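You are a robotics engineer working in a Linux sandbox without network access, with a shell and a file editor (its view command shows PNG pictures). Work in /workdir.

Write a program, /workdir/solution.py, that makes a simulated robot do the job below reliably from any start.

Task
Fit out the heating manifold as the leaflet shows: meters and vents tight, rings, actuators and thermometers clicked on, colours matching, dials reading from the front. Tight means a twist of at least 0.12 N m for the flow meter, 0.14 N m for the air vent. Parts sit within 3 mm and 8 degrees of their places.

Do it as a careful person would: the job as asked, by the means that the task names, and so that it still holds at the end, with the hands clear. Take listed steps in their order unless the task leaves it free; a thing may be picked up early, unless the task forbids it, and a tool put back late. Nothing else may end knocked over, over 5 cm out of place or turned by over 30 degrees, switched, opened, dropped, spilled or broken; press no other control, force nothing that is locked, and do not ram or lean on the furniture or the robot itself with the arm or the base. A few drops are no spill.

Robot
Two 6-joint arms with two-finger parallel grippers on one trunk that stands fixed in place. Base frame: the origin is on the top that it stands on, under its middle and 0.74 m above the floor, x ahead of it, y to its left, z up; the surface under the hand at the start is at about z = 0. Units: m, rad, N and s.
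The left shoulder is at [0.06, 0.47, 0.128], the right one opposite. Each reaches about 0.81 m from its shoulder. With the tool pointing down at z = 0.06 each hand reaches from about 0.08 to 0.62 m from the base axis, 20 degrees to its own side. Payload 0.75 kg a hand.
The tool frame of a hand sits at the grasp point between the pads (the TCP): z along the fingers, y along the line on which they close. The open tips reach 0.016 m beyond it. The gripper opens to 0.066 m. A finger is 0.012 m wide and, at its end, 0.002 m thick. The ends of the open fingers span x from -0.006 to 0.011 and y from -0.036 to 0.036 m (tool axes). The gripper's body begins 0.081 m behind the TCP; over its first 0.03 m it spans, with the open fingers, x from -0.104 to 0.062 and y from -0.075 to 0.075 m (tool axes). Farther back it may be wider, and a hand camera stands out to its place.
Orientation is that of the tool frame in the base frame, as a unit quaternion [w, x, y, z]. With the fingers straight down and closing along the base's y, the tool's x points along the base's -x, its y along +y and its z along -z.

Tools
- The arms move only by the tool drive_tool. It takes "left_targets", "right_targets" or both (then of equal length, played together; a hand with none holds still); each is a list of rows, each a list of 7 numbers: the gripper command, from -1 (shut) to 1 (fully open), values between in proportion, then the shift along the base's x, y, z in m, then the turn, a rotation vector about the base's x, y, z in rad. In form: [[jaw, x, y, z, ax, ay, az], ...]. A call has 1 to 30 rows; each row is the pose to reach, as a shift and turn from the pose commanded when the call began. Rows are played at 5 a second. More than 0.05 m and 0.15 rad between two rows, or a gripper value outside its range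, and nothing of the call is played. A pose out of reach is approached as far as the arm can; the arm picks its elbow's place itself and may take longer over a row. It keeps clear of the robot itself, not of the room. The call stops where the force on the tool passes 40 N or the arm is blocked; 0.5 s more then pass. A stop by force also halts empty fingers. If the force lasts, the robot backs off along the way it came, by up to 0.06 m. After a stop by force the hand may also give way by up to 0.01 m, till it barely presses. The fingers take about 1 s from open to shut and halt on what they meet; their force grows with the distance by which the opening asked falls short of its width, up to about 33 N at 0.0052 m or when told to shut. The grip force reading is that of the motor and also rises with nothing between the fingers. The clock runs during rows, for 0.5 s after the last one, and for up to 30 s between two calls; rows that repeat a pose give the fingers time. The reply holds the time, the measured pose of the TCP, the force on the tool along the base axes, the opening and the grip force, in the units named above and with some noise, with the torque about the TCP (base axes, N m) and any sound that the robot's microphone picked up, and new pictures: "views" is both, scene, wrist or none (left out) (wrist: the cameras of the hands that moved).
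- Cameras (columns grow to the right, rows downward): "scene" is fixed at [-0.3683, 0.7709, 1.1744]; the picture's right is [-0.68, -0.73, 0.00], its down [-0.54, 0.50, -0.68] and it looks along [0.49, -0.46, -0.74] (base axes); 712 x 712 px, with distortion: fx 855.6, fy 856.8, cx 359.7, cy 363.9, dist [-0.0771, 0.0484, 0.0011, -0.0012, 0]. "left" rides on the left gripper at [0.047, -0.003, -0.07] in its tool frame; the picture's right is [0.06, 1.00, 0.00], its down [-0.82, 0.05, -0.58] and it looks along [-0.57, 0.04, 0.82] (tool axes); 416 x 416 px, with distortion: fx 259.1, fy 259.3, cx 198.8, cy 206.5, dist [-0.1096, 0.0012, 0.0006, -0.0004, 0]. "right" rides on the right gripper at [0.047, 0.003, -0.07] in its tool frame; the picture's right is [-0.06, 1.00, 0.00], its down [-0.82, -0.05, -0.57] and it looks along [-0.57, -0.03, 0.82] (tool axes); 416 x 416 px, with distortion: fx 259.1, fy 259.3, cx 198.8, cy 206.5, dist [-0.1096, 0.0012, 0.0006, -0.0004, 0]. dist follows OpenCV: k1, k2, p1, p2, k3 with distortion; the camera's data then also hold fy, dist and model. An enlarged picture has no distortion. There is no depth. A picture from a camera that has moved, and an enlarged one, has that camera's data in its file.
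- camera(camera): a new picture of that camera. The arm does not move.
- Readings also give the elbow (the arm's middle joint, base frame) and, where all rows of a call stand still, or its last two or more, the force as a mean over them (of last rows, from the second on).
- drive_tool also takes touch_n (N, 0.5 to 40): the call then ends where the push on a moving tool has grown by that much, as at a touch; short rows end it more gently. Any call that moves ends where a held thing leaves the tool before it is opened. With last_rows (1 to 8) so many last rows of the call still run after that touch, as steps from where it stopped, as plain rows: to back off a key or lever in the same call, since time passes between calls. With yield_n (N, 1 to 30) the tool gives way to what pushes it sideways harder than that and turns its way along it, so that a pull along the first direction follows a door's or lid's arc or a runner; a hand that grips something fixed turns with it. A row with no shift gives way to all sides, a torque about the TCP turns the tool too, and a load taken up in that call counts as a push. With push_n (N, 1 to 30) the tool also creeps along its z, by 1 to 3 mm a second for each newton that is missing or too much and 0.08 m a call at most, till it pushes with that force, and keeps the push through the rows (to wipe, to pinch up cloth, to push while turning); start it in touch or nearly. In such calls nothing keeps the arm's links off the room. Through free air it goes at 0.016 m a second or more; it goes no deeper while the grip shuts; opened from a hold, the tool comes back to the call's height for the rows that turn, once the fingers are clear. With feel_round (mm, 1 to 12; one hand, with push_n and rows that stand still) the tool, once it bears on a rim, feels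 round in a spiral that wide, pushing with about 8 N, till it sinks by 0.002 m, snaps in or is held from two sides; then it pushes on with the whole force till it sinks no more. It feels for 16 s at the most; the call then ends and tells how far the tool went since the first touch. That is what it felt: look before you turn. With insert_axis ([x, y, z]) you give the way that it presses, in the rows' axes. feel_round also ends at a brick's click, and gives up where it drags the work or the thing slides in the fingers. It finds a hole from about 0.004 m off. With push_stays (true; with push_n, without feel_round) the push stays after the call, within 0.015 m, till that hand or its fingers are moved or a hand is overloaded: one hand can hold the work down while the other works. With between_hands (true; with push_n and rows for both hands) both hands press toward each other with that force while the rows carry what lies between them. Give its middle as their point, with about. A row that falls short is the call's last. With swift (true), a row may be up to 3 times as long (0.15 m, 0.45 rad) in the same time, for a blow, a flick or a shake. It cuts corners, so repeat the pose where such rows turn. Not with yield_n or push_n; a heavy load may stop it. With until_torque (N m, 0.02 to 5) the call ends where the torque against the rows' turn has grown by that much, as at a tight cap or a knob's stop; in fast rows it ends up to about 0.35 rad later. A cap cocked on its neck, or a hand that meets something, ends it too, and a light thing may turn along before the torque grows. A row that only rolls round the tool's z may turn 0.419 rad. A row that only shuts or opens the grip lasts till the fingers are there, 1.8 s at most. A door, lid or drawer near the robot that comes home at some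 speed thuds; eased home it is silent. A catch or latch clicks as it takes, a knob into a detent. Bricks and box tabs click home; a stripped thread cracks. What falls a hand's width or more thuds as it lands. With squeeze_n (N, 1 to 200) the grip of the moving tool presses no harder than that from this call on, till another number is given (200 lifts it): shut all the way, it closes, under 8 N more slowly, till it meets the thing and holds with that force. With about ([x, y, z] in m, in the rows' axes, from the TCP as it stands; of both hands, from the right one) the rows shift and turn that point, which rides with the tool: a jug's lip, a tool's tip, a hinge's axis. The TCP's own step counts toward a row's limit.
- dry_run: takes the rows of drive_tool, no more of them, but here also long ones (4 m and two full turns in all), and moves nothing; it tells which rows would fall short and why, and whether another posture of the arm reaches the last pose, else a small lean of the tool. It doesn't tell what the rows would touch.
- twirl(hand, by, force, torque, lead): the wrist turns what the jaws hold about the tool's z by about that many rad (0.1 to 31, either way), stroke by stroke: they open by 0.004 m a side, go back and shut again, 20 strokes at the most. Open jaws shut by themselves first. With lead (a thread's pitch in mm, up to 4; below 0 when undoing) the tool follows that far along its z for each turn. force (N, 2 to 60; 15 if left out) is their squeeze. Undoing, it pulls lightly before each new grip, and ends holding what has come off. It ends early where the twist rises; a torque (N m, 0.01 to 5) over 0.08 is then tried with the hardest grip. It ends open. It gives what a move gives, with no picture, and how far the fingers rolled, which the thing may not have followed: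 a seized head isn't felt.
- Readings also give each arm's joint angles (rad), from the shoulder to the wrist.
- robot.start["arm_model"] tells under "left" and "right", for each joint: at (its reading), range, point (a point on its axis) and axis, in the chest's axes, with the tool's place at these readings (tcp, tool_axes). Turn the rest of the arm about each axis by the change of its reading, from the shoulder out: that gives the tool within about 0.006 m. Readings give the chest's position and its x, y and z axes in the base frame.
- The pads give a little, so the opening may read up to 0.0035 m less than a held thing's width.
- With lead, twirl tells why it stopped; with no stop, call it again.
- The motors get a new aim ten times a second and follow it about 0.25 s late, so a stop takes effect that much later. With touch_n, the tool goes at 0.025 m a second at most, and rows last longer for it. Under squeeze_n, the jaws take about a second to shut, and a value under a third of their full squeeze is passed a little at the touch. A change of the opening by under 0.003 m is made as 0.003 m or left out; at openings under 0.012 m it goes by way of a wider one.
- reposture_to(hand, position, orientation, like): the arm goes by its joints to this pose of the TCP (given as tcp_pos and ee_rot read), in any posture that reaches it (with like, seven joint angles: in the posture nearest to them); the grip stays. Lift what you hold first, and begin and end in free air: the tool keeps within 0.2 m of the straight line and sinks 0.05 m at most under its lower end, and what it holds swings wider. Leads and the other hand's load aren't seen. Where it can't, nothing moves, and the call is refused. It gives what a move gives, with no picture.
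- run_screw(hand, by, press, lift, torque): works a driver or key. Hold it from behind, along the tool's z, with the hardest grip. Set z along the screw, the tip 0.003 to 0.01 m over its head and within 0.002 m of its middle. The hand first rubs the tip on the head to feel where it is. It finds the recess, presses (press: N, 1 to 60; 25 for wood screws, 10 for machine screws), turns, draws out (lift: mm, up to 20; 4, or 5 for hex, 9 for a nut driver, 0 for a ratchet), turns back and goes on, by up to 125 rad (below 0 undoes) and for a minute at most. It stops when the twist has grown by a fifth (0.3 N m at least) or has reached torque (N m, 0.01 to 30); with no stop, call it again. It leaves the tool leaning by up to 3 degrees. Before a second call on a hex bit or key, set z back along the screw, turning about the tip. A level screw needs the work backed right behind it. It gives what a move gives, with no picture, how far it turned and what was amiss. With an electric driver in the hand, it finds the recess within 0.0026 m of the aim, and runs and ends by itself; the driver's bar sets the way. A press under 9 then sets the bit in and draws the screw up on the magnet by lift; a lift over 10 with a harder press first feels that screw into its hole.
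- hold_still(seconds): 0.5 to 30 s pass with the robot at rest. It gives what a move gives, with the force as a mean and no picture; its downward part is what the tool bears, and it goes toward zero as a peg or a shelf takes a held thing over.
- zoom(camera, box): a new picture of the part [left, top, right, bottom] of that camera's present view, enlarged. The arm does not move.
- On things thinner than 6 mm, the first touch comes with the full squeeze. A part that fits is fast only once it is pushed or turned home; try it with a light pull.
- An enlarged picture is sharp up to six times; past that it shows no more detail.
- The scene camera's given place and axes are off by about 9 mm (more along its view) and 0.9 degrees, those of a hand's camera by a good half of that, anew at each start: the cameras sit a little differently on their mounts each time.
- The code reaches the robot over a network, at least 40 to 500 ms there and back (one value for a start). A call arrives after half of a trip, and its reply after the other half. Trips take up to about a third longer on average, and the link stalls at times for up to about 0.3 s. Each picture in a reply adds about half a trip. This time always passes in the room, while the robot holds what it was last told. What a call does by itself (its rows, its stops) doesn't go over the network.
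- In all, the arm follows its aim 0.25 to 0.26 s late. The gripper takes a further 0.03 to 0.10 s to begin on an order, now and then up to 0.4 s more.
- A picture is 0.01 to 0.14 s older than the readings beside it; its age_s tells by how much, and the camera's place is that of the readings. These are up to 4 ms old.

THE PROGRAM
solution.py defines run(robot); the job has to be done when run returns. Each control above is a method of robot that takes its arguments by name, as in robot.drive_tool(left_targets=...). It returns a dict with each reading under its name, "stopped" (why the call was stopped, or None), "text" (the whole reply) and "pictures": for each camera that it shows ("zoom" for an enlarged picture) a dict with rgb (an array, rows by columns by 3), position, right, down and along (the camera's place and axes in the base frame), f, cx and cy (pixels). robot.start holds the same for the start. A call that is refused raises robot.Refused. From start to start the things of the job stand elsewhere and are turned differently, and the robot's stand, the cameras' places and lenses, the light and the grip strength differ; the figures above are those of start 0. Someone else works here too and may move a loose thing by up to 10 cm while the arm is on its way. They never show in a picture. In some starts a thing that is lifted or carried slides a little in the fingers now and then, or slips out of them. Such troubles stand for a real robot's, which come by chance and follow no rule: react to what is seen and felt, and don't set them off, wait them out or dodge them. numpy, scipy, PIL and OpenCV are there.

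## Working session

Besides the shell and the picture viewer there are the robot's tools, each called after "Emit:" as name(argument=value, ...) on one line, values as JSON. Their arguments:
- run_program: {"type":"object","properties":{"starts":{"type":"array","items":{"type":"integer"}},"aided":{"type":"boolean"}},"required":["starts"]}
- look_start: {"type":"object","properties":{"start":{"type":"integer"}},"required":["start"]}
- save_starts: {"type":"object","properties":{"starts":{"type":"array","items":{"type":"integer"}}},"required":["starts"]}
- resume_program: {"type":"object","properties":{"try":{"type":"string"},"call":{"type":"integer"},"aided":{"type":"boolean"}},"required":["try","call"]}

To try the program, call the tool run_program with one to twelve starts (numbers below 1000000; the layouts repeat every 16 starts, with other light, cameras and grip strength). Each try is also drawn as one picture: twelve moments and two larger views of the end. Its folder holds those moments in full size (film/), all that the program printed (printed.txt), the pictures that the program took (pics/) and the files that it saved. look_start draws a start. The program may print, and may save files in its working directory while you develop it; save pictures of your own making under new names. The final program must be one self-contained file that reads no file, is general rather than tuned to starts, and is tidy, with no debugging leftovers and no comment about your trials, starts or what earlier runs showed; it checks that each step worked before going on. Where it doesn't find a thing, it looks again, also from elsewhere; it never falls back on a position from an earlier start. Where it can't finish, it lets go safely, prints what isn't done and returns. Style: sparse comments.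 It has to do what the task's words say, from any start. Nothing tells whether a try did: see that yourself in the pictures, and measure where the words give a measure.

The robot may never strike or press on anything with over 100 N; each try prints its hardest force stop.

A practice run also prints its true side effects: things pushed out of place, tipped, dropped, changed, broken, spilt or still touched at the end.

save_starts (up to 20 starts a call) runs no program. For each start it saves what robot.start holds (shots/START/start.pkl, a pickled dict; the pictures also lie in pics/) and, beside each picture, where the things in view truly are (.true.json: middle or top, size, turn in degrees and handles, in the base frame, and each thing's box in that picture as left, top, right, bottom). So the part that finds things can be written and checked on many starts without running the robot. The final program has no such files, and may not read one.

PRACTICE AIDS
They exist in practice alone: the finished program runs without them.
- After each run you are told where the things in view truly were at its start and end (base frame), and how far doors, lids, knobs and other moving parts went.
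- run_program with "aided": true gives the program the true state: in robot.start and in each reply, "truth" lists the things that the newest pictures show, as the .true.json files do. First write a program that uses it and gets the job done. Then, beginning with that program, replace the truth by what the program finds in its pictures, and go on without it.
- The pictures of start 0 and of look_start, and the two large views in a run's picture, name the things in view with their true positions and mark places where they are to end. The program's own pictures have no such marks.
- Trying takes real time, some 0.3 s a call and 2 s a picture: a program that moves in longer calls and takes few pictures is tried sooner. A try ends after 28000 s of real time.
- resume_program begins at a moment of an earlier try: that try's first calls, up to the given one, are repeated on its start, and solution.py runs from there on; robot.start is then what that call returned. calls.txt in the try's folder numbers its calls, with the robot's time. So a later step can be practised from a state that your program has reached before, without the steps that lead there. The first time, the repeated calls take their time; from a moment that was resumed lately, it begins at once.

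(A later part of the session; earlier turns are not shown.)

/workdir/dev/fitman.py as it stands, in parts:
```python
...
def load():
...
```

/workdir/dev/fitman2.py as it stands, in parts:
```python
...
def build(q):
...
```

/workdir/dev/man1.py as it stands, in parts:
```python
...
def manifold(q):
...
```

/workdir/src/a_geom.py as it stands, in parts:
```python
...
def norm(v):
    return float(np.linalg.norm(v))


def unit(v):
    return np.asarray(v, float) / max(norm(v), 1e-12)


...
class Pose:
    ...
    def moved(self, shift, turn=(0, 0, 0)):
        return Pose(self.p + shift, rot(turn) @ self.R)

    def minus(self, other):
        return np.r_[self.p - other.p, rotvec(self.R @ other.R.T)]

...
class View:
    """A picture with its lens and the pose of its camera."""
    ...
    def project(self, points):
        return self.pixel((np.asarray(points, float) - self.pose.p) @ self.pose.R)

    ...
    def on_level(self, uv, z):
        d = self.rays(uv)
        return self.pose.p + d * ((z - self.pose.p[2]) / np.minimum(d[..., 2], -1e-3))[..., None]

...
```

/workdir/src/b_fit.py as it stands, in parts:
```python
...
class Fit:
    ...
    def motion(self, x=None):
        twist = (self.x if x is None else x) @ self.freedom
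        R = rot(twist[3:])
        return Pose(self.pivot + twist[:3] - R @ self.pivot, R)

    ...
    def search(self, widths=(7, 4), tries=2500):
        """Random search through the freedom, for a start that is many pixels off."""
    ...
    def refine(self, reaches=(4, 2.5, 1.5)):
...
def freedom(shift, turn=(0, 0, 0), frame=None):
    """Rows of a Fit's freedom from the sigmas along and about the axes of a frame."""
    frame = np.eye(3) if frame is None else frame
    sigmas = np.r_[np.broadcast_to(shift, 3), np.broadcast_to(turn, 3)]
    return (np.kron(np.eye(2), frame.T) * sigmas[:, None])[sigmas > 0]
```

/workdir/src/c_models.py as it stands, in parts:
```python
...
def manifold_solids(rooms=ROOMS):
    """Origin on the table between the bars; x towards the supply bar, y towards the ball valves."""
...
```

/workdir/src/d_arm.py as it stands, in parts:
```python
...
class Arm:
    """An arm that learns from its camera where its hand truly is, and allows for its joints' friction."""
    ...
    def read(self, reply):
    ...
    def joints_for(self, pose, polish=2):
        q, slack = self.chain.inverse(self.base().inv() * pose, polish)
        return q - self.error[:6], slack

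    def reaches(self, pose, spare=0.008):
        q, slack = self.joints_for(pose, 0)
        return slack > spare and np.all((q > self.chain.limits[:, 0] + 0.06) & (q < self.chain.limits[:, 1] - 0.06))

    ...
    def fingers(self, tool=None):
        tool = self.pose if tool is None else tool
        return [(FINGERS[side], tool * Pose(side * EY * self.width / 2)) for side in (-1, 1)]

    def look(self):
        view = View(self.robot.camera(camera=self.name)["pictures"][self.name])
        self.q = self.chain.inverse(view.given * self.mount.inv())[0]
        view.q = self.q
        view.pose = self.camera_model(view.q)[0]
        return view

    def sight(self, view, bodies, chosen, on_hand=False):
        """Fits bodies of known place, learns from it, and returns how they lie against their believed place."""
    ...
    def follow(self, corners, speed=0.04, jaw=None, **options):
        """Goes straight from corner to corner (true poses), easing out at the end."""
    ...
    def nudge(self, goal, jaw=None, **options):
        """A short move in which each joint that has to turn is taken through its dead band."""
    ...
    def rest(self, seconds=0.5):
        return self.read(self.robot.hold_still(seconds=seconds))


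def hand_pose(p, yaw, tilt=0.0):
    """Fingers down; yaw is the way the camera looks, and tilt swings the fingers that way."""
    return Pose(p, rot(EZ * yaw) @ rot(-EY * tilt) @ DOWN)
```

```bash
cd /workdir && cat src/d_arm.py dev/common.py dev/devutil.py dev/sheet.py dev/hdr0.py dev/fitgen.py dev/t3.py dev/t10.py
```

```text
# ---------------------------------------------------------------- the arms

JOINTS = (0, 1, 3, 4, 5, 6)
OPEN = 0.066
# Prior of the calibration: joint offsets, camera mount (shift, turn), base (shift, turn).
CALIBRATION = np.r_[0.015, 0.012, 0.015, 0.055, 0.04, 0.055, [0.005] * 3, [0.007] * 3,
                    0.012, 0.012, 0.005, 0.004, 0.004, 0.008]
READING_NOISE = np.r_[[0.00025] * 3, [0.0012] * 3]


def floats(values):
    return [float(v) for v in values]


def about(point, v):
    R = rot(v)
    return Pose(point - R @ point, R)


class Chain:
    """Kinematics of one arm as its motors see it."""

    def __init__(self, model, chest):
        self.axes, self.points, whole = [], [], Pose(chest)
        for j in JOINTS:
            axis, point = np.array(model["axis"][j]), np.array(model["point"][j])
            self.axes.append(whole.R @ unit(axis))
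            self.points.append(whole(point))
            whole = whole * about(point, -unit(axis) * model["at"][j])
        self.tool = whole * Pose(model["tcp"], np.array(model["tool_axes"]).T)
        self.tool.R = rot(rotvec(self.tool.R))
        self.limits = np.array([model["range"][j] for j in JOINTS])
        self.shoulder, self.elbow, self.wrist = self.points[1], self.points[2], self.points[4]
        self.upper, self.fore = norm(self.elbow - self.shoulder), norm(self.wrist - self.elbow)
        self.wrist_in_tool = self.tool.inv()(self.wrist)

    def forward(self, q):
        """The tool's pose, and each joint's axis and a point on it."""
        whole, axes, points = Pose(), [], []
        for axis, point, angle in zip(self.axes, self.points, q):
            axes.append(whole.R @ axis)
            points.append(whole(point))
            whole = whole * about(point, axis * angle)
        return whole * self.tool, np.array(axes), np.array(points)

    def pose(self, q):
        return self.forward(q)[0]

    def jacobian(self, q, point=None):
        tool, axes, points = self.forward(q)
        return np.r_[np.cross(axes, (tool.p if point is None else point) - points).T, axes.T]

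    def inverse(self, pose, polish=2):
        """Elbow-up joint angles for a pose, and how far the wrist is from full stretch."""
        def elevation(v):
            return np.arctan2(v[2], v[0])

        to = pose(self.wrist_in_tool) - self.shoulder
        slack = self.upper + self.fore - norm(to)
        span = np.clip(norm(to), 0.05, self.upper + self.fore - 1e-4)
        upper = np.arctan2(to[2], np.hypot(*to[:2])) + np.arccos(
            (self.upper ** 2 + span ** 2 - self.fore ** 2) / (2 * self.upper * span))
        bend = np.arccos((span ** 2 - self.upper ** 2 - self.fore ** 2) / (2 * self.upper * self.fore))
        q = np.zeros(6)
        q[0] = np.arctan2(to[1], to[0]) * self.axes[0][2]
        q[1] = elevation(self.elbow - self.shoulder) - upper
        q[2] = wrap(elevation(self.wrist - self.elbow) - (upper - bend) - q[1])
        rest = self.pose(q).R.T @ pose.R
        roll, pitch = self.tool.R.T @ self.axes[3], self.tool.R.T @ self.axes[4]
        frame = np.c_[roll, pitch, np.cross(roll, pitch)]
        q[3:] = Rotation.from_matrix(frame.T @ rest @ frame).as_euler("XYX")
        q[5] *= np.sign(self.axes[3] @ self.axes[5])
        for _ in range(polish if slack > 0.002 else 0):
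            q += np.linalg.lstsq(self.jacobian(q), pose.minus(self.pose(q)), rcond=1e-3)[0]
        return q, slack


class Arm:
    """An arm that learns from its camera where its hand truly is, and allows for its joints' friction."""

    def __init__(self, robot, name):
        self.robot, self.name = robot, name
        self.chain = Chain(robot.start["arm_model"][name], robot.start["chest position"])
        self.error, self.error_covariance = np.zeros(18), np.diag(CALIBRATION ** 2)
        self.sightings = []
        self.band = np.array([0.0045, 0.0065, 0.0065, 0.002, 0.0035, 0.0055])
        self.lean = np.zeros(6)
        self.jaw = 1.0
        self.held = None
        self.read(robot.start)
        self.mount = self.reading.inv() * View(robot.start["pictures"][name]).given

    def read(self, reply):
        w, x, y, z = reply[self.name + "_ee_rot"]
        self.reading = Pose(reply[self.name + "_tcp_pos"], Rotation.from_quat([x, y, z, w]).as_matrix())
        self.q = self.chain.inverse(self.reading)[0]
        self.width = reply[self.name + "_gripper_width"]
        self.force = np.array(reply[self.name + "_ft_force"])
        self.reply = reply
        return reply

    # ---- where the hand truly is

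    def base(self):
        return Pose(self.error[12:15]) * about(self.chain.shoulder, self.error[15:])

    def true_pose(self, q):
        return self.base() * self.chain.pose(q + self.error[:6])

    @property
    def pose(self):
        return self.true_pose(self.q)

    @property
    def true_mount(self):
        return self.mount.moved(self.error[6:9], self.error[9:12])

    def joints_for(self, pose, polish=2):
        q, slack = self.chain.inverse(self.base().inv() * pose, polish)
        return q - self.error[:6], slack

    def reaches(self, pose, spare=0.008):
        q, slack = self.joints_for(pose, 0)
        return slack > spare and np.all((q > self.chain.limits[:, 0] + 0.06) & (q < self.chain.limits[:, 1] - 0.06))

    def camera_model(self, q):
        """The camera's pose and its derivative by the calibration; for q None, in the tool's frame."""
        slope = np.zeros((6, 18))
        if q is None:
            slope[:, 6:12] = np.eye(6)
            return self.true_mount, slope
        tool = self.true_pose(q)
        camera = tool * self.true_mount
        slope[:, :6] = self.chain.jacobian(q + self.error[:6], self.base().inv()(camera.p))
        slope[:, 6:12] = np.kron(np.eye(2), tool.R)
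        slope[:, 12:] = np.eye(6)
        slope[:3, 15:] = np.cross(np.eye(3), camera.p - self.chain.shoulder).T
        return camera, slope

    def calibrate(self, q, camera, covariance):
        self.sightings.append((q, camera, np.linalg.inv(covariance)))
        if len(self.sightings) > 50:
            del self.sightings[20]
        for _ in range(4 if len(self.sightings) < 12 else 1):
            normal = np.diag(CALIBRATION ** -2)
            pull = -normal @ self.error
            for q, seen, information in self.sightings:
                expected, slope = self.camera_model(q)
                miss = seen.minus(expected)
                weight = information / (1 + (miss @ information @ miss / 40 if len(self.sightings) > 8 else 0))
                normal = normal + slope.T @ weight @ slope
                pull = pull + slope.T @ weight @ miss
            self.error_covariance = np.linalg.inv(normal)
            self.error = self.error + self.error_covariance @ pull

    def fingers(self, tool=None):
        tool = self.pose if tool is None else tool
        return [(FINGERS[side], tool * Pose(side * EY * self.width / 2)) for side in (-1, 1)]

    def look(self):
        view = View(self.robot.camera(camera=self.name)["pictures"][self.name])
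        self.q = self.chain.inverse(view.given * self.mount.inv())[0]
        view.q = self.q
        view.pose = self.camera_model(view.q)[0]
        return view

    def sight(self, view, bodies, chosen, on_hand=False):
        """Fits bodies of known place, learns from it, and returns how they lie against their believed place."""
        q = None if on_hand else view.q
        view.pose, slope = self.camera_model(q)
        noise = np.diag(READING_NOISE ** 2) * (0.2 if on_hand else 1)
        prior = slope @ self.error_covariance @ slope.T + 9 * noise
        fit = Fit(view, bodies, chosen, view.pose.p, np.linalg.cholesky(prior).T)
        spread = np.sqrt(np.trace(prior[:3, :3])) / 0.15 + np.sqrt(np.trace(prior[3:, 3:]))
        if spread > 0.03:
            fit.search((12, 8, 4) if spread > 0.06 else (5,), 4000 if spread > 0.06 else 600)
        fit.refine((4, 3, 2, 1.5) if spread > 0.03 else (3, 1.5, 1.5))
        seen = fit.motion().inv() * view.pose
        good = fit.count > (40 if on_hand else 90) and fit.share > 0.5
        if good:
            information = np.linalg.inv(fit.covariance) - 0.999 * np.eye(6)
            unbiased = np.linalg.solve(information, np.linalg.solve(fit.covariance, fit.x))
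            covariance = fit.freedom.T @ np.linalg.inv(information) @ fit.freedom
            self.calibrate(q, fit.motion(unbiased).inv() * view.pose, 3 * covariance + noise)
        view.pose = self.camera_model(view.q)[0]
        return view.pose * seen.inv() if good else None

    # ---- moving

    def lag(self, q, lean):
        """How far the joints' aim lies beyond where they come to rest."""
        _, axes, points = self.chain.forward(q)
        lever = np.cross(axes, points[5] - points)[:, 2]
        return self.band * lean + lever * (0, 0.035, 0.03, 0, 0, 0)

    def play(self, aims, jaw=None, **options):
        """Sends the rows for a list of joint aims, the first of which is the present one."""
        self.jaw = self.jaw if jaw is None else float(np.clip(jaw, -1, 1))
        poses = [self.chain.pose(q) for q in aims]
        while len(poses) > 1:
            rows = []
            for pose in poses[1:31]:
                row = pose.minus(poses[0])
                if rows and norm(row[3:]) > 2.6:
                    break
                rows.append([self.jaw] + floats(row))
            poses = poses[len(rows):]
            self.read(self.robot.drive_tool(**{self.name + "_targets": rows}, **options))
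            if self.reply["stopped"]:
                break
        return self.reply

    def follow(self, corners, speed=0.04, jaw=None, **options):
        """Goes straight from corner to corner (true poses), easing out at the end."""
        start = self.q
        way = [start]
        for corner in corners:
            begin, end = self.true_pose(way[-1]), self.joints_for(corner)[0]
            spin = corner.axis * (end[5] - way[-1][5]) * np.sign(self.chain.axes[5] @ self.chain.tool.axis)
            first, count = way[-1], int(max(norm(corner.p - begin.p) / 0.01, norm(spin) / 0.1,
                                            norm(corner.axis - begin.axis) / 0.03)) + 1
            for t in np.arange(1, count) / count:
                bent = Pose(begin.p + t * (corner.p - begin.p), rot(t * swing(begin.axis, corner.axis)) @ begin.R)
                q = self.joints_for(bent, 0)[0]
                q[5] = first[5] + t * (end[5] - first[5])
                way.append(q)
            way.append(end)
        way = np.array(way)
        steps = [self.chain.pose(b).minus(self.chain.pose(a)) for a, b in zip(way, way[1:])]
        cost = np.r_[0, np.cumsum([max(norm(s[:3]) / speed, norm(s[3:]) / 0.125, 1e-6) for s in steps])]
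        marks, rate = [cost[-1]], 0.1
        while marks[-1] > 1e-9:
            marks.append(max(marks[-1] - min(rate, 0.35 + 0.5 * marks[-1]), 0))
            rate = min(2 * rate, 1)
        stops = np.array([np.interp(marks[::-1], cost, way[:, j]) for j in range(6)]).T
        lean, aims = self.lean.copy(), [start + self.lag(start, self.lean)]
        for before, q in zip(stops, stops[1:]):
            lean = np.clip(lean + (q - before) / 0.001, -1, 1)
            aims.append(q + self.lag(q, lean))
        self.lean = lean
        return self.play(aims, jaw, **options)

    def nudge(self, goal, jaw=None, **options):
        """A short move in which each joint that has to turn is taken through its dead band."""
        start, lean = self.q, self.lean
        wanted = self.joints_for(goal)[0] - start
        turns = np.abs(wanted) > (0.0005, 0.0006, 0.0007, 0.0015, 0.0015, 0.006)
        wanted = wanted * turns
        new = np.where(turns, np.sign(wanted), lean)
        step = self.chain.jacobian(start) @ wanted
        count = int(max(norm(step[:3]) / 0.006, norm(step[3:]) / 0.05)) + 1
        aims = [start + self.lag(start, lean)]
        aims += [start + t * wanted + self.lag(start + t * wanted, new) for t in np.arange(1, count + 1) / count]
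        self.play(aims + aims[-1:], jaw, **options)
        moved = self.q - start
        slid = turns & (moved * new > 0.001)
        if not self.reply["stopped"]:
            reversed_ = slid & (lean * new < -0.9)
            self.band = np.clip(self.band + 0.15 * reversed_ * new * np.clip(wanted - moved, -0.004, 0.004),
                                0.001, 0.02)
        self.lean = new
        return self.reply

    def settle(self, goal, point=None, tolerance=0.0005, tries=5):
        """Nudges until a point that rides with the tool (given in its frame) is where the goal puts it."""
        point = np.zeros(3) if point is None else point
        for _ in range(tries):
            miss = (goal(point) - self.pose(point)) * (1, 1, 0.5)
            if norm(miss) < tolerance and norm(goal.minus(self.pose)[3:]) < 0.012:
                return True
            self.nudge(goal)
        return norm((goal(point) - self.pose(point)) * (1, 1, 0.5)) < 2 * tolerance

    def grip(self, width=None, **options):
        """Opens to a width, or shuts."""
        return self.play([self.q] * 3, -1 if width is None else 2 * width / OPEN - 1, **options)

    def rest(self, seconds=0.5):
        return self.read(self.robot.hold_still(seconds=seconds))


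def hand_pose(p, yaw, tilt=0.0):
    """Fingers down; yaw is the way the camera looks, and tilt swings the fingers that way."""
    return Pose(p, rot(EZ * yaw) @ rot(-EY * tilt) @ DOWN)
import sys,pickle,json,glob,time; sys.path.insert(0,'/workdir/dev')
for _f in sorted(glob.glob('/workdir/src/[a-y]_*.py')): exec(compile(open(_f).read(),_f,'exec'))
from sheet import sheet
exec(open('/workdir/dev/devutil.py').read())
def loadpic(base):
    p=json.load(open(base+'.json')); p['rgb']=cv2.imread(base+'.png')[:,:,::-1].copy(); return p
import pickle, time
np.set_printoptions(suppress=True,linewidth=170,precision=3)
U=np.array([1e3,1e3,1e3,57.3,57.3,57.3])
def drawfit(f,scale=2,im=None):
    v=f.view
    if im is None: im=cv2.resize(v.rgb,None,fx=scale,fy=scale,interpolation=cv2.INTER_CUBIC)
    if not hasattr(f,'edges'): return im
    for p,h in zip(v.project(f.motion()(f.edges.rest)),f.hits):
        cv2.circle(im,tuple(np.round(((p+0.5)*scale-0.5)*16).astype(int).tolist()),14,(0,255,0) if h else (255,0,255),-1,cv2.LINE_AA,4)
    return im
def darkmask(v): v.blocked=ndimage.binary_dilation(ndimage.binary_opening(v.rgb.max(2)<55,iterations=5),iterations=3)
def readpose(st,h):
    q=st[h+'_ee_rot']; return Pose(st[h+'_tcp_pos'],Rotation.from_quat(list(q[1:])+[q[0]]).as_matrix())
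import cv2,numpy as np,pickle,sys
def sheet(ims,out,cols=4,size=416,labels=None):
    o=[]
    for k,i in enumerate(ims):
        i=np.ascontiguousarray(i[:,:,::-1])
        if i.shape[0]!=size or i.shape[1]!=size:
            s=size/max(i.shape[:2]); j=cv2.resize(i,None,fx=s,fy=s,interpolation=cv2.INTER_AREA if s<1 else cv2.INTER_CUBIC)
            i=np.zeros((size,size,3),np.uint8); i[:j.shape[0],:j.shape[1]]=j[:size,:size]
        cv2.putText(i,str(labels[k] if labels else k),(3,14),0,0.5,(0,255,255),1); o.append(i)
    o+=[o[0]*0]*(-len(o)%cols)
    cv2.imwrite(out,np.vstack([np.hstack(o[k:k+cols]) for k in range(0,len(o),cols)]))
if __name__=='__main__':
    log=pickle.load(open(sys.argv[1]+'/log.pkl','rb'))
    idx=list(eval(sys.argv[2])) if len(sys.argv)>2 else range(len(log))
    sheet([log[i]['pic']['rgb'] for i in idx],'v/a.png',int(sys.argv[3]) if len(sys.argv)>3 else 4,int(sys.argv[4]) if len(sys.argv)>4 else 416,[f"{i} {log[i]['tag']}" for i in idx])
import cv2, time, pickle, numpy as np
from scipy.spatial.transform import Rotation as Rot
DOWN=np.diag([-1.,1,-1])
def Rz(a): return Rot.from_rotvec([0,0,a]).as_matrix()
def Ry(a): return Rot.from_rotvec([0,a,0]).as_matrix()
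def ori(yaw,tilt=0): return Rz(np.radians(yaw))@Ry(-np.radians(tilt))@DOWN
def quat(R):
    q=Rot.from_matrix(R).as_quat(); return [float(q[3]),float(q[0]),float(q[1]),float(q[2])]
class D:
    def __init__(s,robot):
        s.r=robot; s.log=[]; s.cmd={}; s.jaw={'left':1,'right':1}; s.last=robot.start
        for h in ('left','right'):
            q=robot.start[h+'_ee_rot']
            s.cmd[h]=(np.array(robot.start[h+'_tcp_pos']),Rot.from_quat(q[1:]+q[:1]).as_matrix())
        s.cam={k:v for k,v in robot.start['pictures'].items()}
    def rep(s,h,p,R):
        s.last=s.r.reposture_to(hand=h,position=[float(x) for x in p],orientation=quat(R),like=s.last.get(h+'_joint angles',s.r.start[h+'_joint angles'])); s.cmd[h]=(np.array(p,float),R); return s.last
    def go(s,h,p,R=None,jaw=None,step=0.04,**kw):
        p0,R0=s.cmd[h]; R=R0 if R is None else R
        if jaw is not None: s.jaw[h]=jaw
        d=np.array(p,float)-p0; rv=Rot.from_matrix(R@R0.T).as_rotvec()
        n=int(max(np.linalg.norm(d)/step, np.linalg.norm(rv)/0.13))+1
        rows=[[float(x) for x in [s.jaw[h],*(d*(i+1)/n),*(rv*(i+1)/n)]] for i in range(n)]
        s.last=r=s.r.drive_tool(**{h+'_targets':rows},**kw); s.cmd[h]=(np.array(p,float),R)
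        if r['stopped']: print('stopped',r['stopped'])
        return r
    def pic(s,cam,tag=''):
        r=s.r.camera(camera=cam); s.cam[cam]=r['pictures'][cam]
        s.log.append(dict(tag=tag,cam=cam,pic=r['pictures'][cam],state={k:v for k,v in s.last.items() if k not in('pictures','text','arm_model')},cmd=dict(s.cmd),truth=r.get('truth'))); return r
    def zoom(s,cam,box,tag=''):
        r=s.r.zoom(camera=cam,box=[int(x) for x in box])
        s.log.append(dict(tag=tag,cam=cam,zoom=box,pic=r['pictures']['zoom'],state={k:v for k,v in s.last.items() if k not in('pictures','text','arm_model')},cmd=dict(s.cmd),truth=r.get('truth'))); return r
    def save(s): pickle.dump(s.log,open('log.pkl','wb'))
def fitparams(V,build,P0,fixed,Ws=(3,2,1.5),psig=2.0,camsig=(.01,.05)):
    """V: list of views (each own pose correction); build(q)-> solids (in view.M pose)."""
    q=dict(P0); names=[k for k in q if k not in fixed]; n=len(names)
    for W in Ws:
        S=build(q); Ss=[build({**q,k:q[k]+1e-3}) for k in names]
        data=[]
        # derivative of a surface point: nearest raw point on fine sampling
        from scipy.spatial import cKDTree
        for v in V:
            E=Outline(v,[(S,v.M)]+getattr(v,'extra',[]),[0],3.0)
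            if len(E)<10: continue
            uv=v.project(E.points); off,st=E.measure(v,uv,W); trust=np.clip((st-0.15)/0.25,0,1)
            eye=v.M.inv()(v.pose.p); L=v.M.inv()(E.points); J=np.zeros((len(E),n+6))
            raw=lambda s,sp: np.concatenate([p for p,t in s.curves(eye,sp)] or [np.zeros((0,3))])
            sps=[3.0*norm(eye-s.middle)/v.f[0] for s in S]
            R0=[raw(s,sp) for s,sp in zip(S,sps)]; allp=np.concatenate(R0); idx=cKDTree(allp).query(L)[1]
            sig=lambda s: s.profile.tobytes()+s.at.tobytes() if hasattr(s,'profile') else s.corners.tobytes()
            for k,S2 in enumerate(Ss):
                D=[]
                for s,s2,sp,r0 in zip(S,S2,sps,R0):
                    if sig(s)==sig(s2): D.append(r0*0); continue
                    r2=raw(s2,sp); D.append(r2-r0 if len(r2)==len(r0) else r0*0)
                J[:,k]=((v.project(v.M(L+np.concatenate(D)[idx]))-uv)*E.normal).sum(1)/1e-3
            p0=v.pose
            for k in range(6):
                e=np.zeros(6); e[k]=1e-6; v.pose=p0.moved(e[:3],e[3:]); J[:,n+k]=((v.project(E.points)-uv)*E.normal).sum(1)/1e-6
            v.pose=p0; data.append([v,J,off,trust,np.zeros(6)]); v.E=E; v.off=off; v.st=st
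        x=np.zeros(n); pc=np.diag([1/camsig[0]**2]*3+[1/camsig[1]**2]*3)
        for it in range(10):
            A=np.eye(n)/psig**2; b=np.zeros(n); c=max(W*0.7**it,0.5); T=[]
            for v,J,r,tr,y in data:
                w=tr/(1+((r-J@np.r_[x,y])/c)**2)**2; H=J.T@(J*w[:,None]); g=J.T@(w*r)
                Hi=np.linalg.inv(H[n:,n:]+pc); A+=H[:n,:n]-H[:n,n:]@Hi@H[n:,:n]; b+=g[:n]-H[:n,n:]@Hi@g[n:]; T.append((Hi,H[n:,:n],g[n:]))
            x=np.linalg.solve(A,b)
            for d,(Hi,Hc,g) in zip(data,T): d[4]=Hi@(g-Hc@x)
        for k,nm in enumerate(names): q[nm]+=x[k]
        for v,J,r,tr,y in data: v.pose=v.pose.moved(y[:3],y[3:])
        r=np.concatenate([d[2][d[3]>0.5] for d in data]); print(W,len(r),'med',np.median(np.abs(r)).round(3))
    sd=np.sqrt(np.diag(np.linalg.inv(A)))
    print(', '.join(f'{k}={q[k]:.2f}'+('?' if sd[j]>0.3 else '') for j,k in enumerate(names)))
    return q
def colourstats(V):
    C={}; Pn={}
    for v in V:
        if not hasattr(v,'E'): continue
        E=v.E; uv=v.project(E.points)
        for side,sg in enumerate((-1,1)):
            c=v.sample(uv+sg*1.6*E.normal)
            for m in np.unique(E.stuff[side]): C.setdefault(m,[]).append(c[E.stuff[side]==m])
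        for a,b,o,s in zip(*E.stuff,v.off,v.st): Pn.setdefault((min(a,b),max(a,b)),[]).append((o if a<b else -o,s))
    for m,c in sorted(C.items()):
        c=np.concatenate(c); f=features(c); med=np.median(f,0)
        l=med[0]+np.array([2*med[1]+med[2],-med[1]+med[2],-med[1]-2*med[2]])/3
        print(STUFF[m],len(c),(np.exp(l)-10).round(0),((np.percentile(f,84,0)-np.percentile(f,16,0))/2).round(2))
    for (a,b),x in sorted(Pn.items()):
        x=np.array(x)
        if len(x)>100: print(STUFF[a],STUFF[b],len(x),'off',np.percentile(x[:,0],[16,50,84]).round(2),'strength',np.percentile(x[:,1],[10,50,90]).round(2))
exec(open('/workdir/dev/common.py').read()); exec(open('dev/man1.py').read())
S=manifold(Q0); ims=[]; res={}
for s in range(16):
    v=View(loadpic(f'shots/{s}/pics/000_scene')); darkmask(v); t=time.time()
    best=None
    for y in (-0.1,0.05,0.2,0.35):
        M=Pose([.32,y,0]); f=Fit(v,[(S,M)],[0],M.p,freedom([.06,.06,0],[0,0,.2]),step=4).search((12,8,5),4000)
        M=f.motion()*M; f=Fit(v,[(S,M)],[0],M.p,freedom([.01,.01,.01],[.015,.015,.03]),step=3).search((4,),400).refine()
        if best is None or f.count>best[0].count: best=(f,f.motion()*M)
    f,M=best; res[s]=(M.p,M.R)
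    L=[np.hypot(*(M([x,y,0])[:2]-[.06,sy*.47])) for x,y,sy in ((.0425,.14,1),(.0425,.0825,1),(.0425,.0275,1),(.0425,-.0275,1),(.0425,-.0825,1),(.0425,-.138,1),(-.0425,-.138,1),(.0425,-.138,-1),(.0425,-.0825,-1),(.0425,-.0275,-1),(-.0425,-.0275,-1),(-.0425,.0275,-1),(-.0425,.0825,-1))]
    print(s,f.count,round(f.share,2),(M.p*1000).round(0),round(np.degrees(M.yaw),1),(np.array(L)*1000).round(0).astype(int),round(time.time()-t,1))
pickle.dump(res,open('dev/manposes.pkl','wb'))
exec(open('/workdir/dev/common.py').read())
S=manifold_solids(); MP=pickle.load(open('dev/manposes.pkl','rb'))
class R: pass
for s in (13,15):
    log=pickle.load(open(f'runs/005_start{s}/log.pkl','rb')); r=R(); r.start=pickle.load(open(f'runs/005_start{s}/start.pkl','rb'))
    M=Pose(*MP[s]); M=Pose([M.p[0],M.p[1],0],rot([0,0,M.yaw]))
    for h in('left','right'):
        a=Arm(r,h); print(h,a.q,r.start[h+'_joint angles'],a.chain.upper,a.chain.fore,a.chain.wrist_in_tool)
        n=0; t=time.time(); res=[]
        for e in log:
            if e['cam']!=h or e['tag'] not in('open','m'): continue
            r.camera=lambda camera:{'pictures':{h:e['pic']}}
            a.read(e['state'] if h+'_ee_rot' in e['state'] else r.start); a.width=0.066; v=a.look()
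            if n<3: a.sight(v,a.fingers(Pose()),[0,1],True)
            if e['tag']=='m':
                before=v.pose; d=a.sight(v,[(S,M)]+a.fingers(),[0])
                if d is None: print('fail'); continue
                P=before([0,0,0.15]); pre=(before*v.pose.inv()*d)
                res.append(np.r_[(pre(P)-P)*1000,rotvec(pre.R)*57.3,(d(P)-P)*1000])
            n+=1
        res=np.array(res); print(res[:5,:6].round(1)); print('pred rms',res[8:].std(0).round(2),'t',(time.time()-t)/n)
        print((a.error[:6]*57.3).round(2),(a.error[6:12]*U).round(2),(a.error[12:]*U).round(2))
```

View /workdir/start0/pics/000_scene.png

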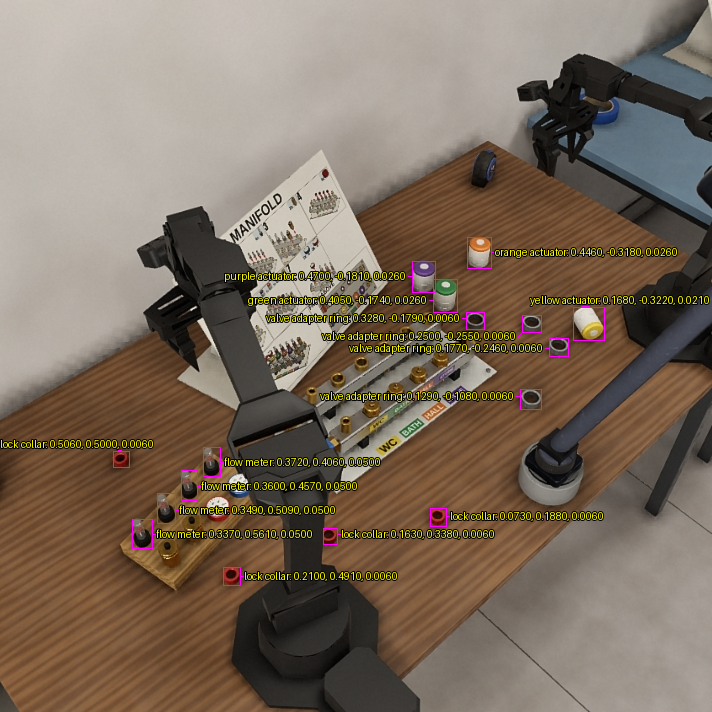

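```bash
cd /workdir && ls runs/002_start13/pics runs/004_start13 && python -c "
import pickle
log=pickle.load(open('runs/004_start13/log.pkl','rb'))
for i,e in enumerate(log): print(i,e['tag'],e['cam'],e.get('zoom'), end=' | ')
"; cat shots/0/pics/000_scene.true.json | head -c 1500
```

```text
runs/002_start13/pics:
000_left.json
000_left.png
000_right.json
000_right.png
000_scene.json
000_scene.png
001_zoom.json
001_zoom.png
002_zoom.json
002_zoom.png
003_zoom.json
003_zoom.png
004_zoom.json
004_zoom.png
005_zoom.json
005_zoom.png
006_zoom.json
006_zoom.png
007_zoom.json
007_zoom.png
008_zoom.json
008_zoom.png
009_zoom.json
009_zoom.png
010_zoom.json
010_zoom.png

runs/004_start13:
calls.txt
film
film.png
log.pkl
pics
printed.txt
solution.py
0 tray_top left None | 1 tray_top left [0, 20, 140, 160] | 2 tray_top left [138, 20, 278, 160] | 3 tray_top left [276, 20, 416, 160] | 4 tray_side left None | 5 tray_side left [0, 20, 140, 160] | 6 tray_side left [138, 20, 278, 160] | 7 tray_side left [276, 20, 416, 160] | 8 m1 left None | 9 m1 left [0, 20, 140, 160] | 10 m1 left [138, 20, 278, 160] | 11 m1 left [276, 20, 416, 160] | 12 m2 left None | 13 m2 left [0, 20, 140, 160] | 14 m2 left [138, 20, 278, 160] | 15 m2 left [276, 20, 416, 160] | 16 m3 left None | 17 m3 left [0, 20, 140, 160] | 18 m3 left [138, 20, 278, 160] | 19 m3 left [276, 20, 416, 160] | 20 m4 right None | 21 m4 right [0, 20, 140, 160] | 22 m4 right [138, 20, 278, 160] | 23 m4 right [276, 20, 416, 160] | 24 m5 right None | 25 m5 right [0, 20, 140, 160] | 26 m5 right [138, 20, 278, 160] | 27 m5 right [276, 20, 416, 160] | 28 m6 right None | 29 m6 right [0, 20, 140, 160] | 30 m6 right [138, 20, 278, 160] | 31 m6 right [276, 20, 416, 160] | 32 ring right None | 33 ring right [0, 20, 140, 160] | 34 ring right [138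, 20, 278, 160] | 35 ring right [276, 20, 416, 160] | 36 act right None | 37 act right [0, 20, 140, 160] | 38 act right [138, 20, 278, 160] | 39 act right [276, 20, 416, 160] | {"time_s": 0.0, "things": [{"name": "lock collar", "centre": [0.21, 0.491, 0.006], "size": [0.025, 0.025, 0.012], "yaw": 7.0, "tilt": 0, "foot_top_z": [0.0, 0.012], "box": [223, 567, 240, 585]}, {"name": "lock collar", "centre": [0.506, 0.5, 0.006], "size": [0.025, 0.025, 0.012], "yaw": 38.0, "tilt": 0, "foot_top_z": [0.0, 0.012], "box": [113, 451, 129, 467]}, {"name": "lock collar", "centre": [0.073, 0.188, 0.006], "size": [0.025, 0.025, 0.012], "yaw": 140.0, "tilt": 0, "foot_top_z": [0.0, 0.012], "box": [430, 508, 446, 526]}, {"name": "lock collar", "centre": [0.163, 0.338, 0.006], "size": [0.025, 0.025, 0.012], "yaw": -123.0, "tilt": 0, "foot_top_z": [0.0, 0.012], "box": [323, 528, 337, 544]}, {"name": "flow meter", "centre": [0.337, 0.561, 0.05], "size": [0.025, 0.025, 0.064], "yaw": -77.0, "tilt": 0, "foot_top_z": [0.018, 0.082], "box": [132, 519, 152, 548]}, {"name": "valve adapter ring", "centre": [0.129, -0.108, 0.006], "size": [0.035, 0.035, 0.012], "yaw": -89.0, "tilt": 0, "foot_top_z": [0.0, 0.012], "box": [520, 389, 541, 409]}, {"name": "yellow actuator", "centre": [0.168, -0.322, 0.021], "size": [0.042, 0.042, 0.052], "yaw": -29.0, "tilt": 90, "foot_top_z": [0.0, 0.042], "box": [573, 307, 604, 340]}, {"name": "flow meter", "centre": [0.349, 0.509, 0.05], "size": [0.025, 0.025, 0.064], "yaw": -77.0, "tilt": 0, "foot_top_z": [0.018, 0.082], "box": [157, 493, 175, 523]}, {"name": "valve adapter ring", "centre": [0.177, -0.246, 0.006], "size": [0.035, 0.035, 0.012], 
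```

```bash
cd /workdir && python dev/sheet.py runs/004_start13 "[0,1,2,3,4,5,6,7,32,34,36,38]" 4 400
```

```text
(no output)
```

View /workdir/v/a.png

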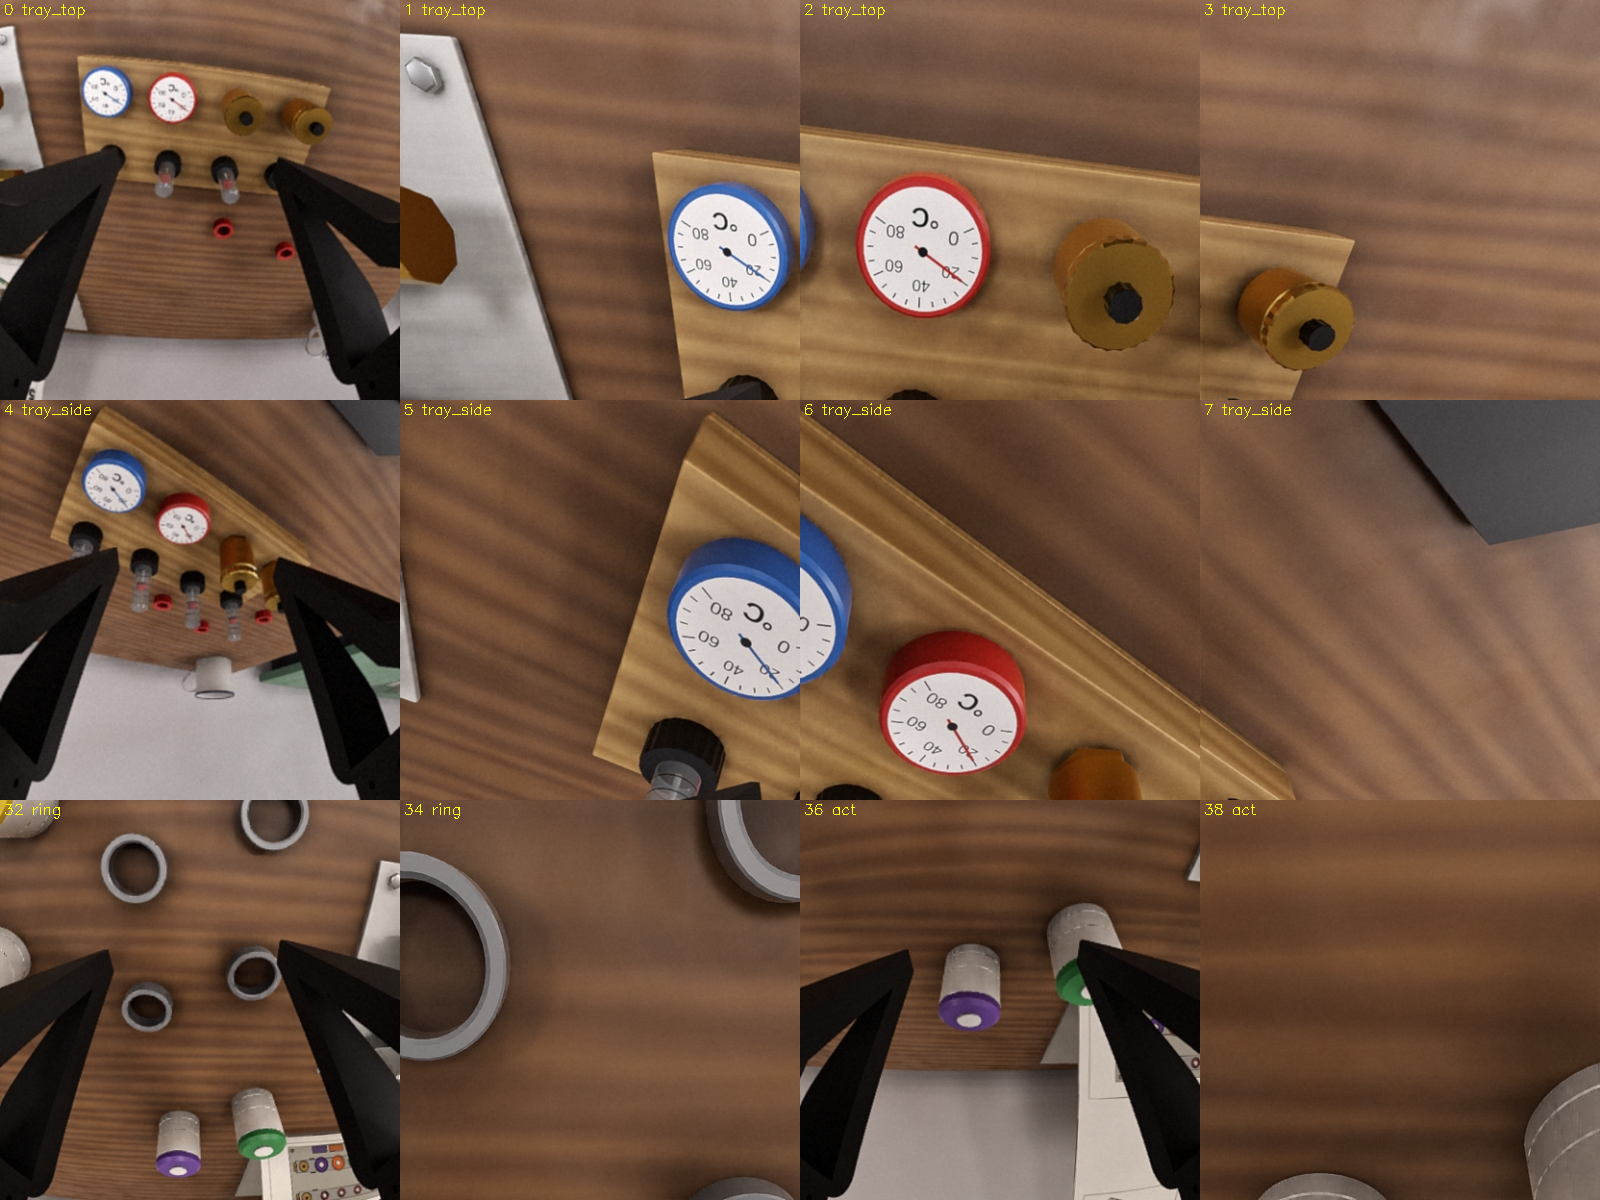

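```bash
cd /workdir && df -h . | tail -1 && du -sh runs && mkdir -p exp && cat > build.py <<'EOF'
#!/usr/bin/env python
"""build.py [exp/foo.py] : dev build;  build.py --final : plain concatenation"""
import sys,glob
src=''.join(open(f).read() for f in sorted(glob.glob('/workdir/src/[a-z]_*.py')))
if '--final' not in sys.argv:
    src+='\n\n'+open('/workdir/dev/devutil.py').read()+'\n'+open('/workdir/dev/harness.py').read()
    for f in sys.argv[1:]: src+='\n\n'+open(f).read()
compile(src,'solution.py','exec')
open('/workdir/solution.py','w').write(src); print(len(src.splitlines()),'lines')
EOF
cat > dev/harness.py <<'EOF'
import os, sys, io, traceback, copyreg
class Rec:
    """Records every call; keeps pictures as png."""
    def __init__(s,robot,n0=0):
        s._r=robot; s.start=robot.start; s.Refused=robot.Refused; s.n=n0; s.calls=[]; s.t=robot.start.get('t',0); s.truth=robot.start.get('truth'); s.npic=0
    def __getattr__(s,name):
        if name.startswith('_'): raise AttributeError(name)
        def call(**kw):
            s.n+=1
            try: r=getattr(s._r,name)(**kw)
            except s.Refused as e:
                s.calls.append((s.n,name,kw,('refused',str(e)))); print('   REFUSED',name,e); raise
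            s.t=r.get('t',s.t)
            if r.get('truth'): s.truth=r['truth']
            s.calls.append((s.n,name,kw,pack(r))); s.last=r
            for p in (r.get('pictures') or {}).values(): p['call']=s.n; s.npic+=1
            if r.get('stopped') and VERB: print(f'   [{s.n}] stopped:',r['stopped'])
            for l in r['text'].splitlines():
                if 'sound' in l.lower() or 'microphone' in l.lower(): print(f'   [{s.n}]',l[:200])
            return r
        return call
VERB=True
def pack(r):
    r=dict(r)
    if r.get('pictures'):
        r['pictures']={k:{**p,'rgb':cv2.imencode('.png',np.asarray(p['rgb']),[cv2.IMWRITE_PNG_COMPRESSION,1])[1]} for k,p in r['pictures'].items()}
    return r
def unpack(r):
    r=dict(r)
    if r.get('pictures'): r['pictures']={k:{**p,'rgb':cv2.imdecode(p['rgb'],1)} for k,p in r['pictures'].items()}
    return r
class _P(pickle.Pickler):
    def persistent_id(s,o):
        if isinstance(o,Rec) or type(o).__name__=='Replay': return 'robot'
        if isinstance(o,type) and globals().get(o.__name__) is o: return 'class:'+o.__name__
        return None
def dump(o,f):
    with open(f,'wb') as h: _P(h).dump(o)
def load(f,robot=None):
    class _U(pickle.Unpickler):
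        def persistent_load(s,i): return robot if i=='robot' else globals()[i[6:]]
    return _U(open(f,'rb')).load()
def checkpoint(job,tag=''):
    r=job.robot
    for a in job.arms.values(): a.reply={k:v for k,v in a.reply.items() if k not in('pictures','arm_model')}
    dump(job,f'ck_{r.n}.pkl'); print(f'== checkpoint {r.n} {tag} t={r.t:.0f}')
_vinit=View.__init__
def _v2(s,p): _vinit(s,p); s.call=p.get('call',0)
View.__init__=_v2
def devrun(robot,main,ck=None):
    r=Rec(robot,int(ck.split('_')[-1][:-4]) if ck else 0); t=time.time()
    try: main(r,load(ck,r)) if ck else main(r)
    except Exception: traceback.print_exc(file=sys.stdout)
    finally:
        pickle.dump((pack(robot.start),r.calls),open('calls.pkl','wb'))
        print(f'calls {r.n} pics {r.npic} sim {r.t:.0f}s real {time.time()-t:.0f}s cpu {time.process_time():.0f}s')
def P6(d): return np.round(d*U,1)
def mm(p): return np.round(np.asarray(p)*1000,1)
EOF
cat > src/f_job.py <<'EOF'


class Job:
    def __init__(self, robot):
        self.robot = robot
        self.arms = {name: Arm(robot, name) for name in ("left", "right")}
        self.manifold = None
        self.solids = manifold_solids()

    def find_manifold(self, view):
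        view.blocked = ndimage.binary_dilation(ndimage.binary_opening(view.rgb.max(2) < 55, iterations=5), iterations=3)
        fits = []
        for y in (-0.1, 0.05, 0.2, 0.35):
            pose = Pose([0.32, y, 0])
            fit = Fit(view, [(self.solids, pose)], [0], pose.p, freedom([0.06, 0.06, 0], [0, 0, 0.2]), 4)
            pose = fit.search((12, 8, 5), 4000).motion() * pose
            fit = Fit(view, [(self.solids, pose)], [0], pose.p, freedom(0.01, [0.015, 0.015, 0.03]))
            fits.append((fit.search((4,), 400).refine().count, fit.motion() * pose))
        count, pose = max(fits, key=lambda fit: fit[0])
        self.manifold = Pose(view.on_level(view.project(pose.p), 0), rot(EZ * pose.yaw))
        return count

    def travel(self, arm, goal, height=0.21):
        def raised(pose):
            return arm.within_reach(Pose([*pose.p[:2], max(pose.p[2], height)], pose.R))
        return arm.follow([raised(arm.pose), raised(goal), goal])

    def learn(self, arm):
        side = np.sign(arm.chain.shoulder[1])
        target = self.manifold([-0.02, 0.06 * side, 0.04])
        out = target - arm.chain.shoulder
        heading = np.arctan2(out[1], out[0])
        for k, (turn, tilt, distance) in enumerate([(0, 0, 0.34), (0.7, -0.1, 0.3), (1.3, -0.35, 0.28), (0, 0.3, 0.36),
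                                                    (-0.7, -0.2, 0.28), (-1.3, -0.35, 0.28), (0, -0.3, 0.26)]):
            pose = hand_pose(target, heading + turn, tilt)
            pose.p -= pose.R @ arm.mount([0, -0.25 * distance, distance])
            pose.p[2] = max(pose.p[2], 0.17)
            flat = (pose.p - arm.chain.shoulder) * (1, 1, 0)
            while not arm.reaches(pose, 0.02) and norm(flat) > 0.3:
                pose.p -= 0.01 * unit(flat)
                flat -= 0.01 * unit(flat)
            arm.follow([pose])
            arm.rest()
            view = arm.look()
            if k < 2:
                arm.sight(view, arm.fingers(Pose()), [0, 1], True)
            before = view.pose
            seen = arm.sight(view, [(self.solids, self.manifold)] + arm.fingers(), [0])
            print(arm.name, k, 'miss', P6(arm.pose.minus(pose)), None if seen is None else P6(before.minus(seen.inv() * view.pose)))

    def park(self, arm):
        side = np.sign(arm.chain.shoulder[1])
        self.travel(arm, hand_pose(arm.chain.shoulder * (1, 1, 0) + (0.27, 0.03 * side, 0.25), 0.1 * side))
EOF
python - <<'EOF'
s=open('/workdir/src/d_arm.py').read()
s=s.replace('''    def camera_model(self, q):''','''    def within_reach(self, pose, spare=0.015):
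        """The pose, with the fingers swung outwards as far as the arm needs to get there."""
        out = unit((pose.p - self.chain.shoulder) * (1, 1, 0))
        for angle in np.arange(0, 1.0, 0.04):
            swung = pose.moved(0, np.cross(out, EZ) * angle)
            if self.joints_for(swung, 0)[1] > spare:
                break
        return swung

    def camera_model(self, q):''')
open('/workdir/src/d_arm.py','w').write(s)
EOF
cat > exp/e1.py <<'EOF'
def main(r):
    print(os.getcwd(), os.path.exists('/workdir/build.py'), __name__)
    job=Job(r)
    print('manifold',job.find_manifold(View(r.start['pictures']['scene'])),mm(job.manifold.p),job.manifold.yaw)
    for a in job.arms.values():
        v=View(r.start['pictures'][a.name]); v.q=a.q; a.sight(v,a.fingers(Pose()),[0,1],True)
    for a in job.arms.values():
        job.learn(a)
        print((a.error[:6]*57.3).round(2),P6(a.error[6:12]),P6(a.error[12:]))
        rng=np.random.default_rng(1); side=np.sign(a.chain.shoulder[1])
        for k in range(6):
            g=hand_pose(job.manifold([rng.uniform(-.06,.04),side*rng.uniform(.06,.16),0.13]),-side*0.8+rng.uniform(-1,1))
            g=a.within_reach(g)
            job.travel(a,g,0.16); print('follow',P6(a.pose.minus(g)), round(a.joints_for(g)[1],3))
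            a.rest(); print('  rest',P6(a.pose.minus(g)))
            for j in range(4):
                a.nudge(g); print('  nudge',P6(a.pose.minus(g)))
            a.rest(); print('  rest',P6(a.pose.minus(g)), (a.band*1000).round(1))
            v=a.look(); before=v.pose; seen=a.sight(v,[(job.solids,job.manifold)]+a.fingers(),[0])
            if seen is not None: print('  sight',mm((before*v.pose.inv()*seen)(g.p-EZ*.06)-g.p+EZ*.06))
        job.park(a)
    a.rest(); checkpoint(job,'calibrated')
def run(robot): devrun(robot,main)
EOF
python build.py exp/e1.py
```

```text
/dev/vda        252G  1.9G   80G   3% /
393M	runs
913 lines
```

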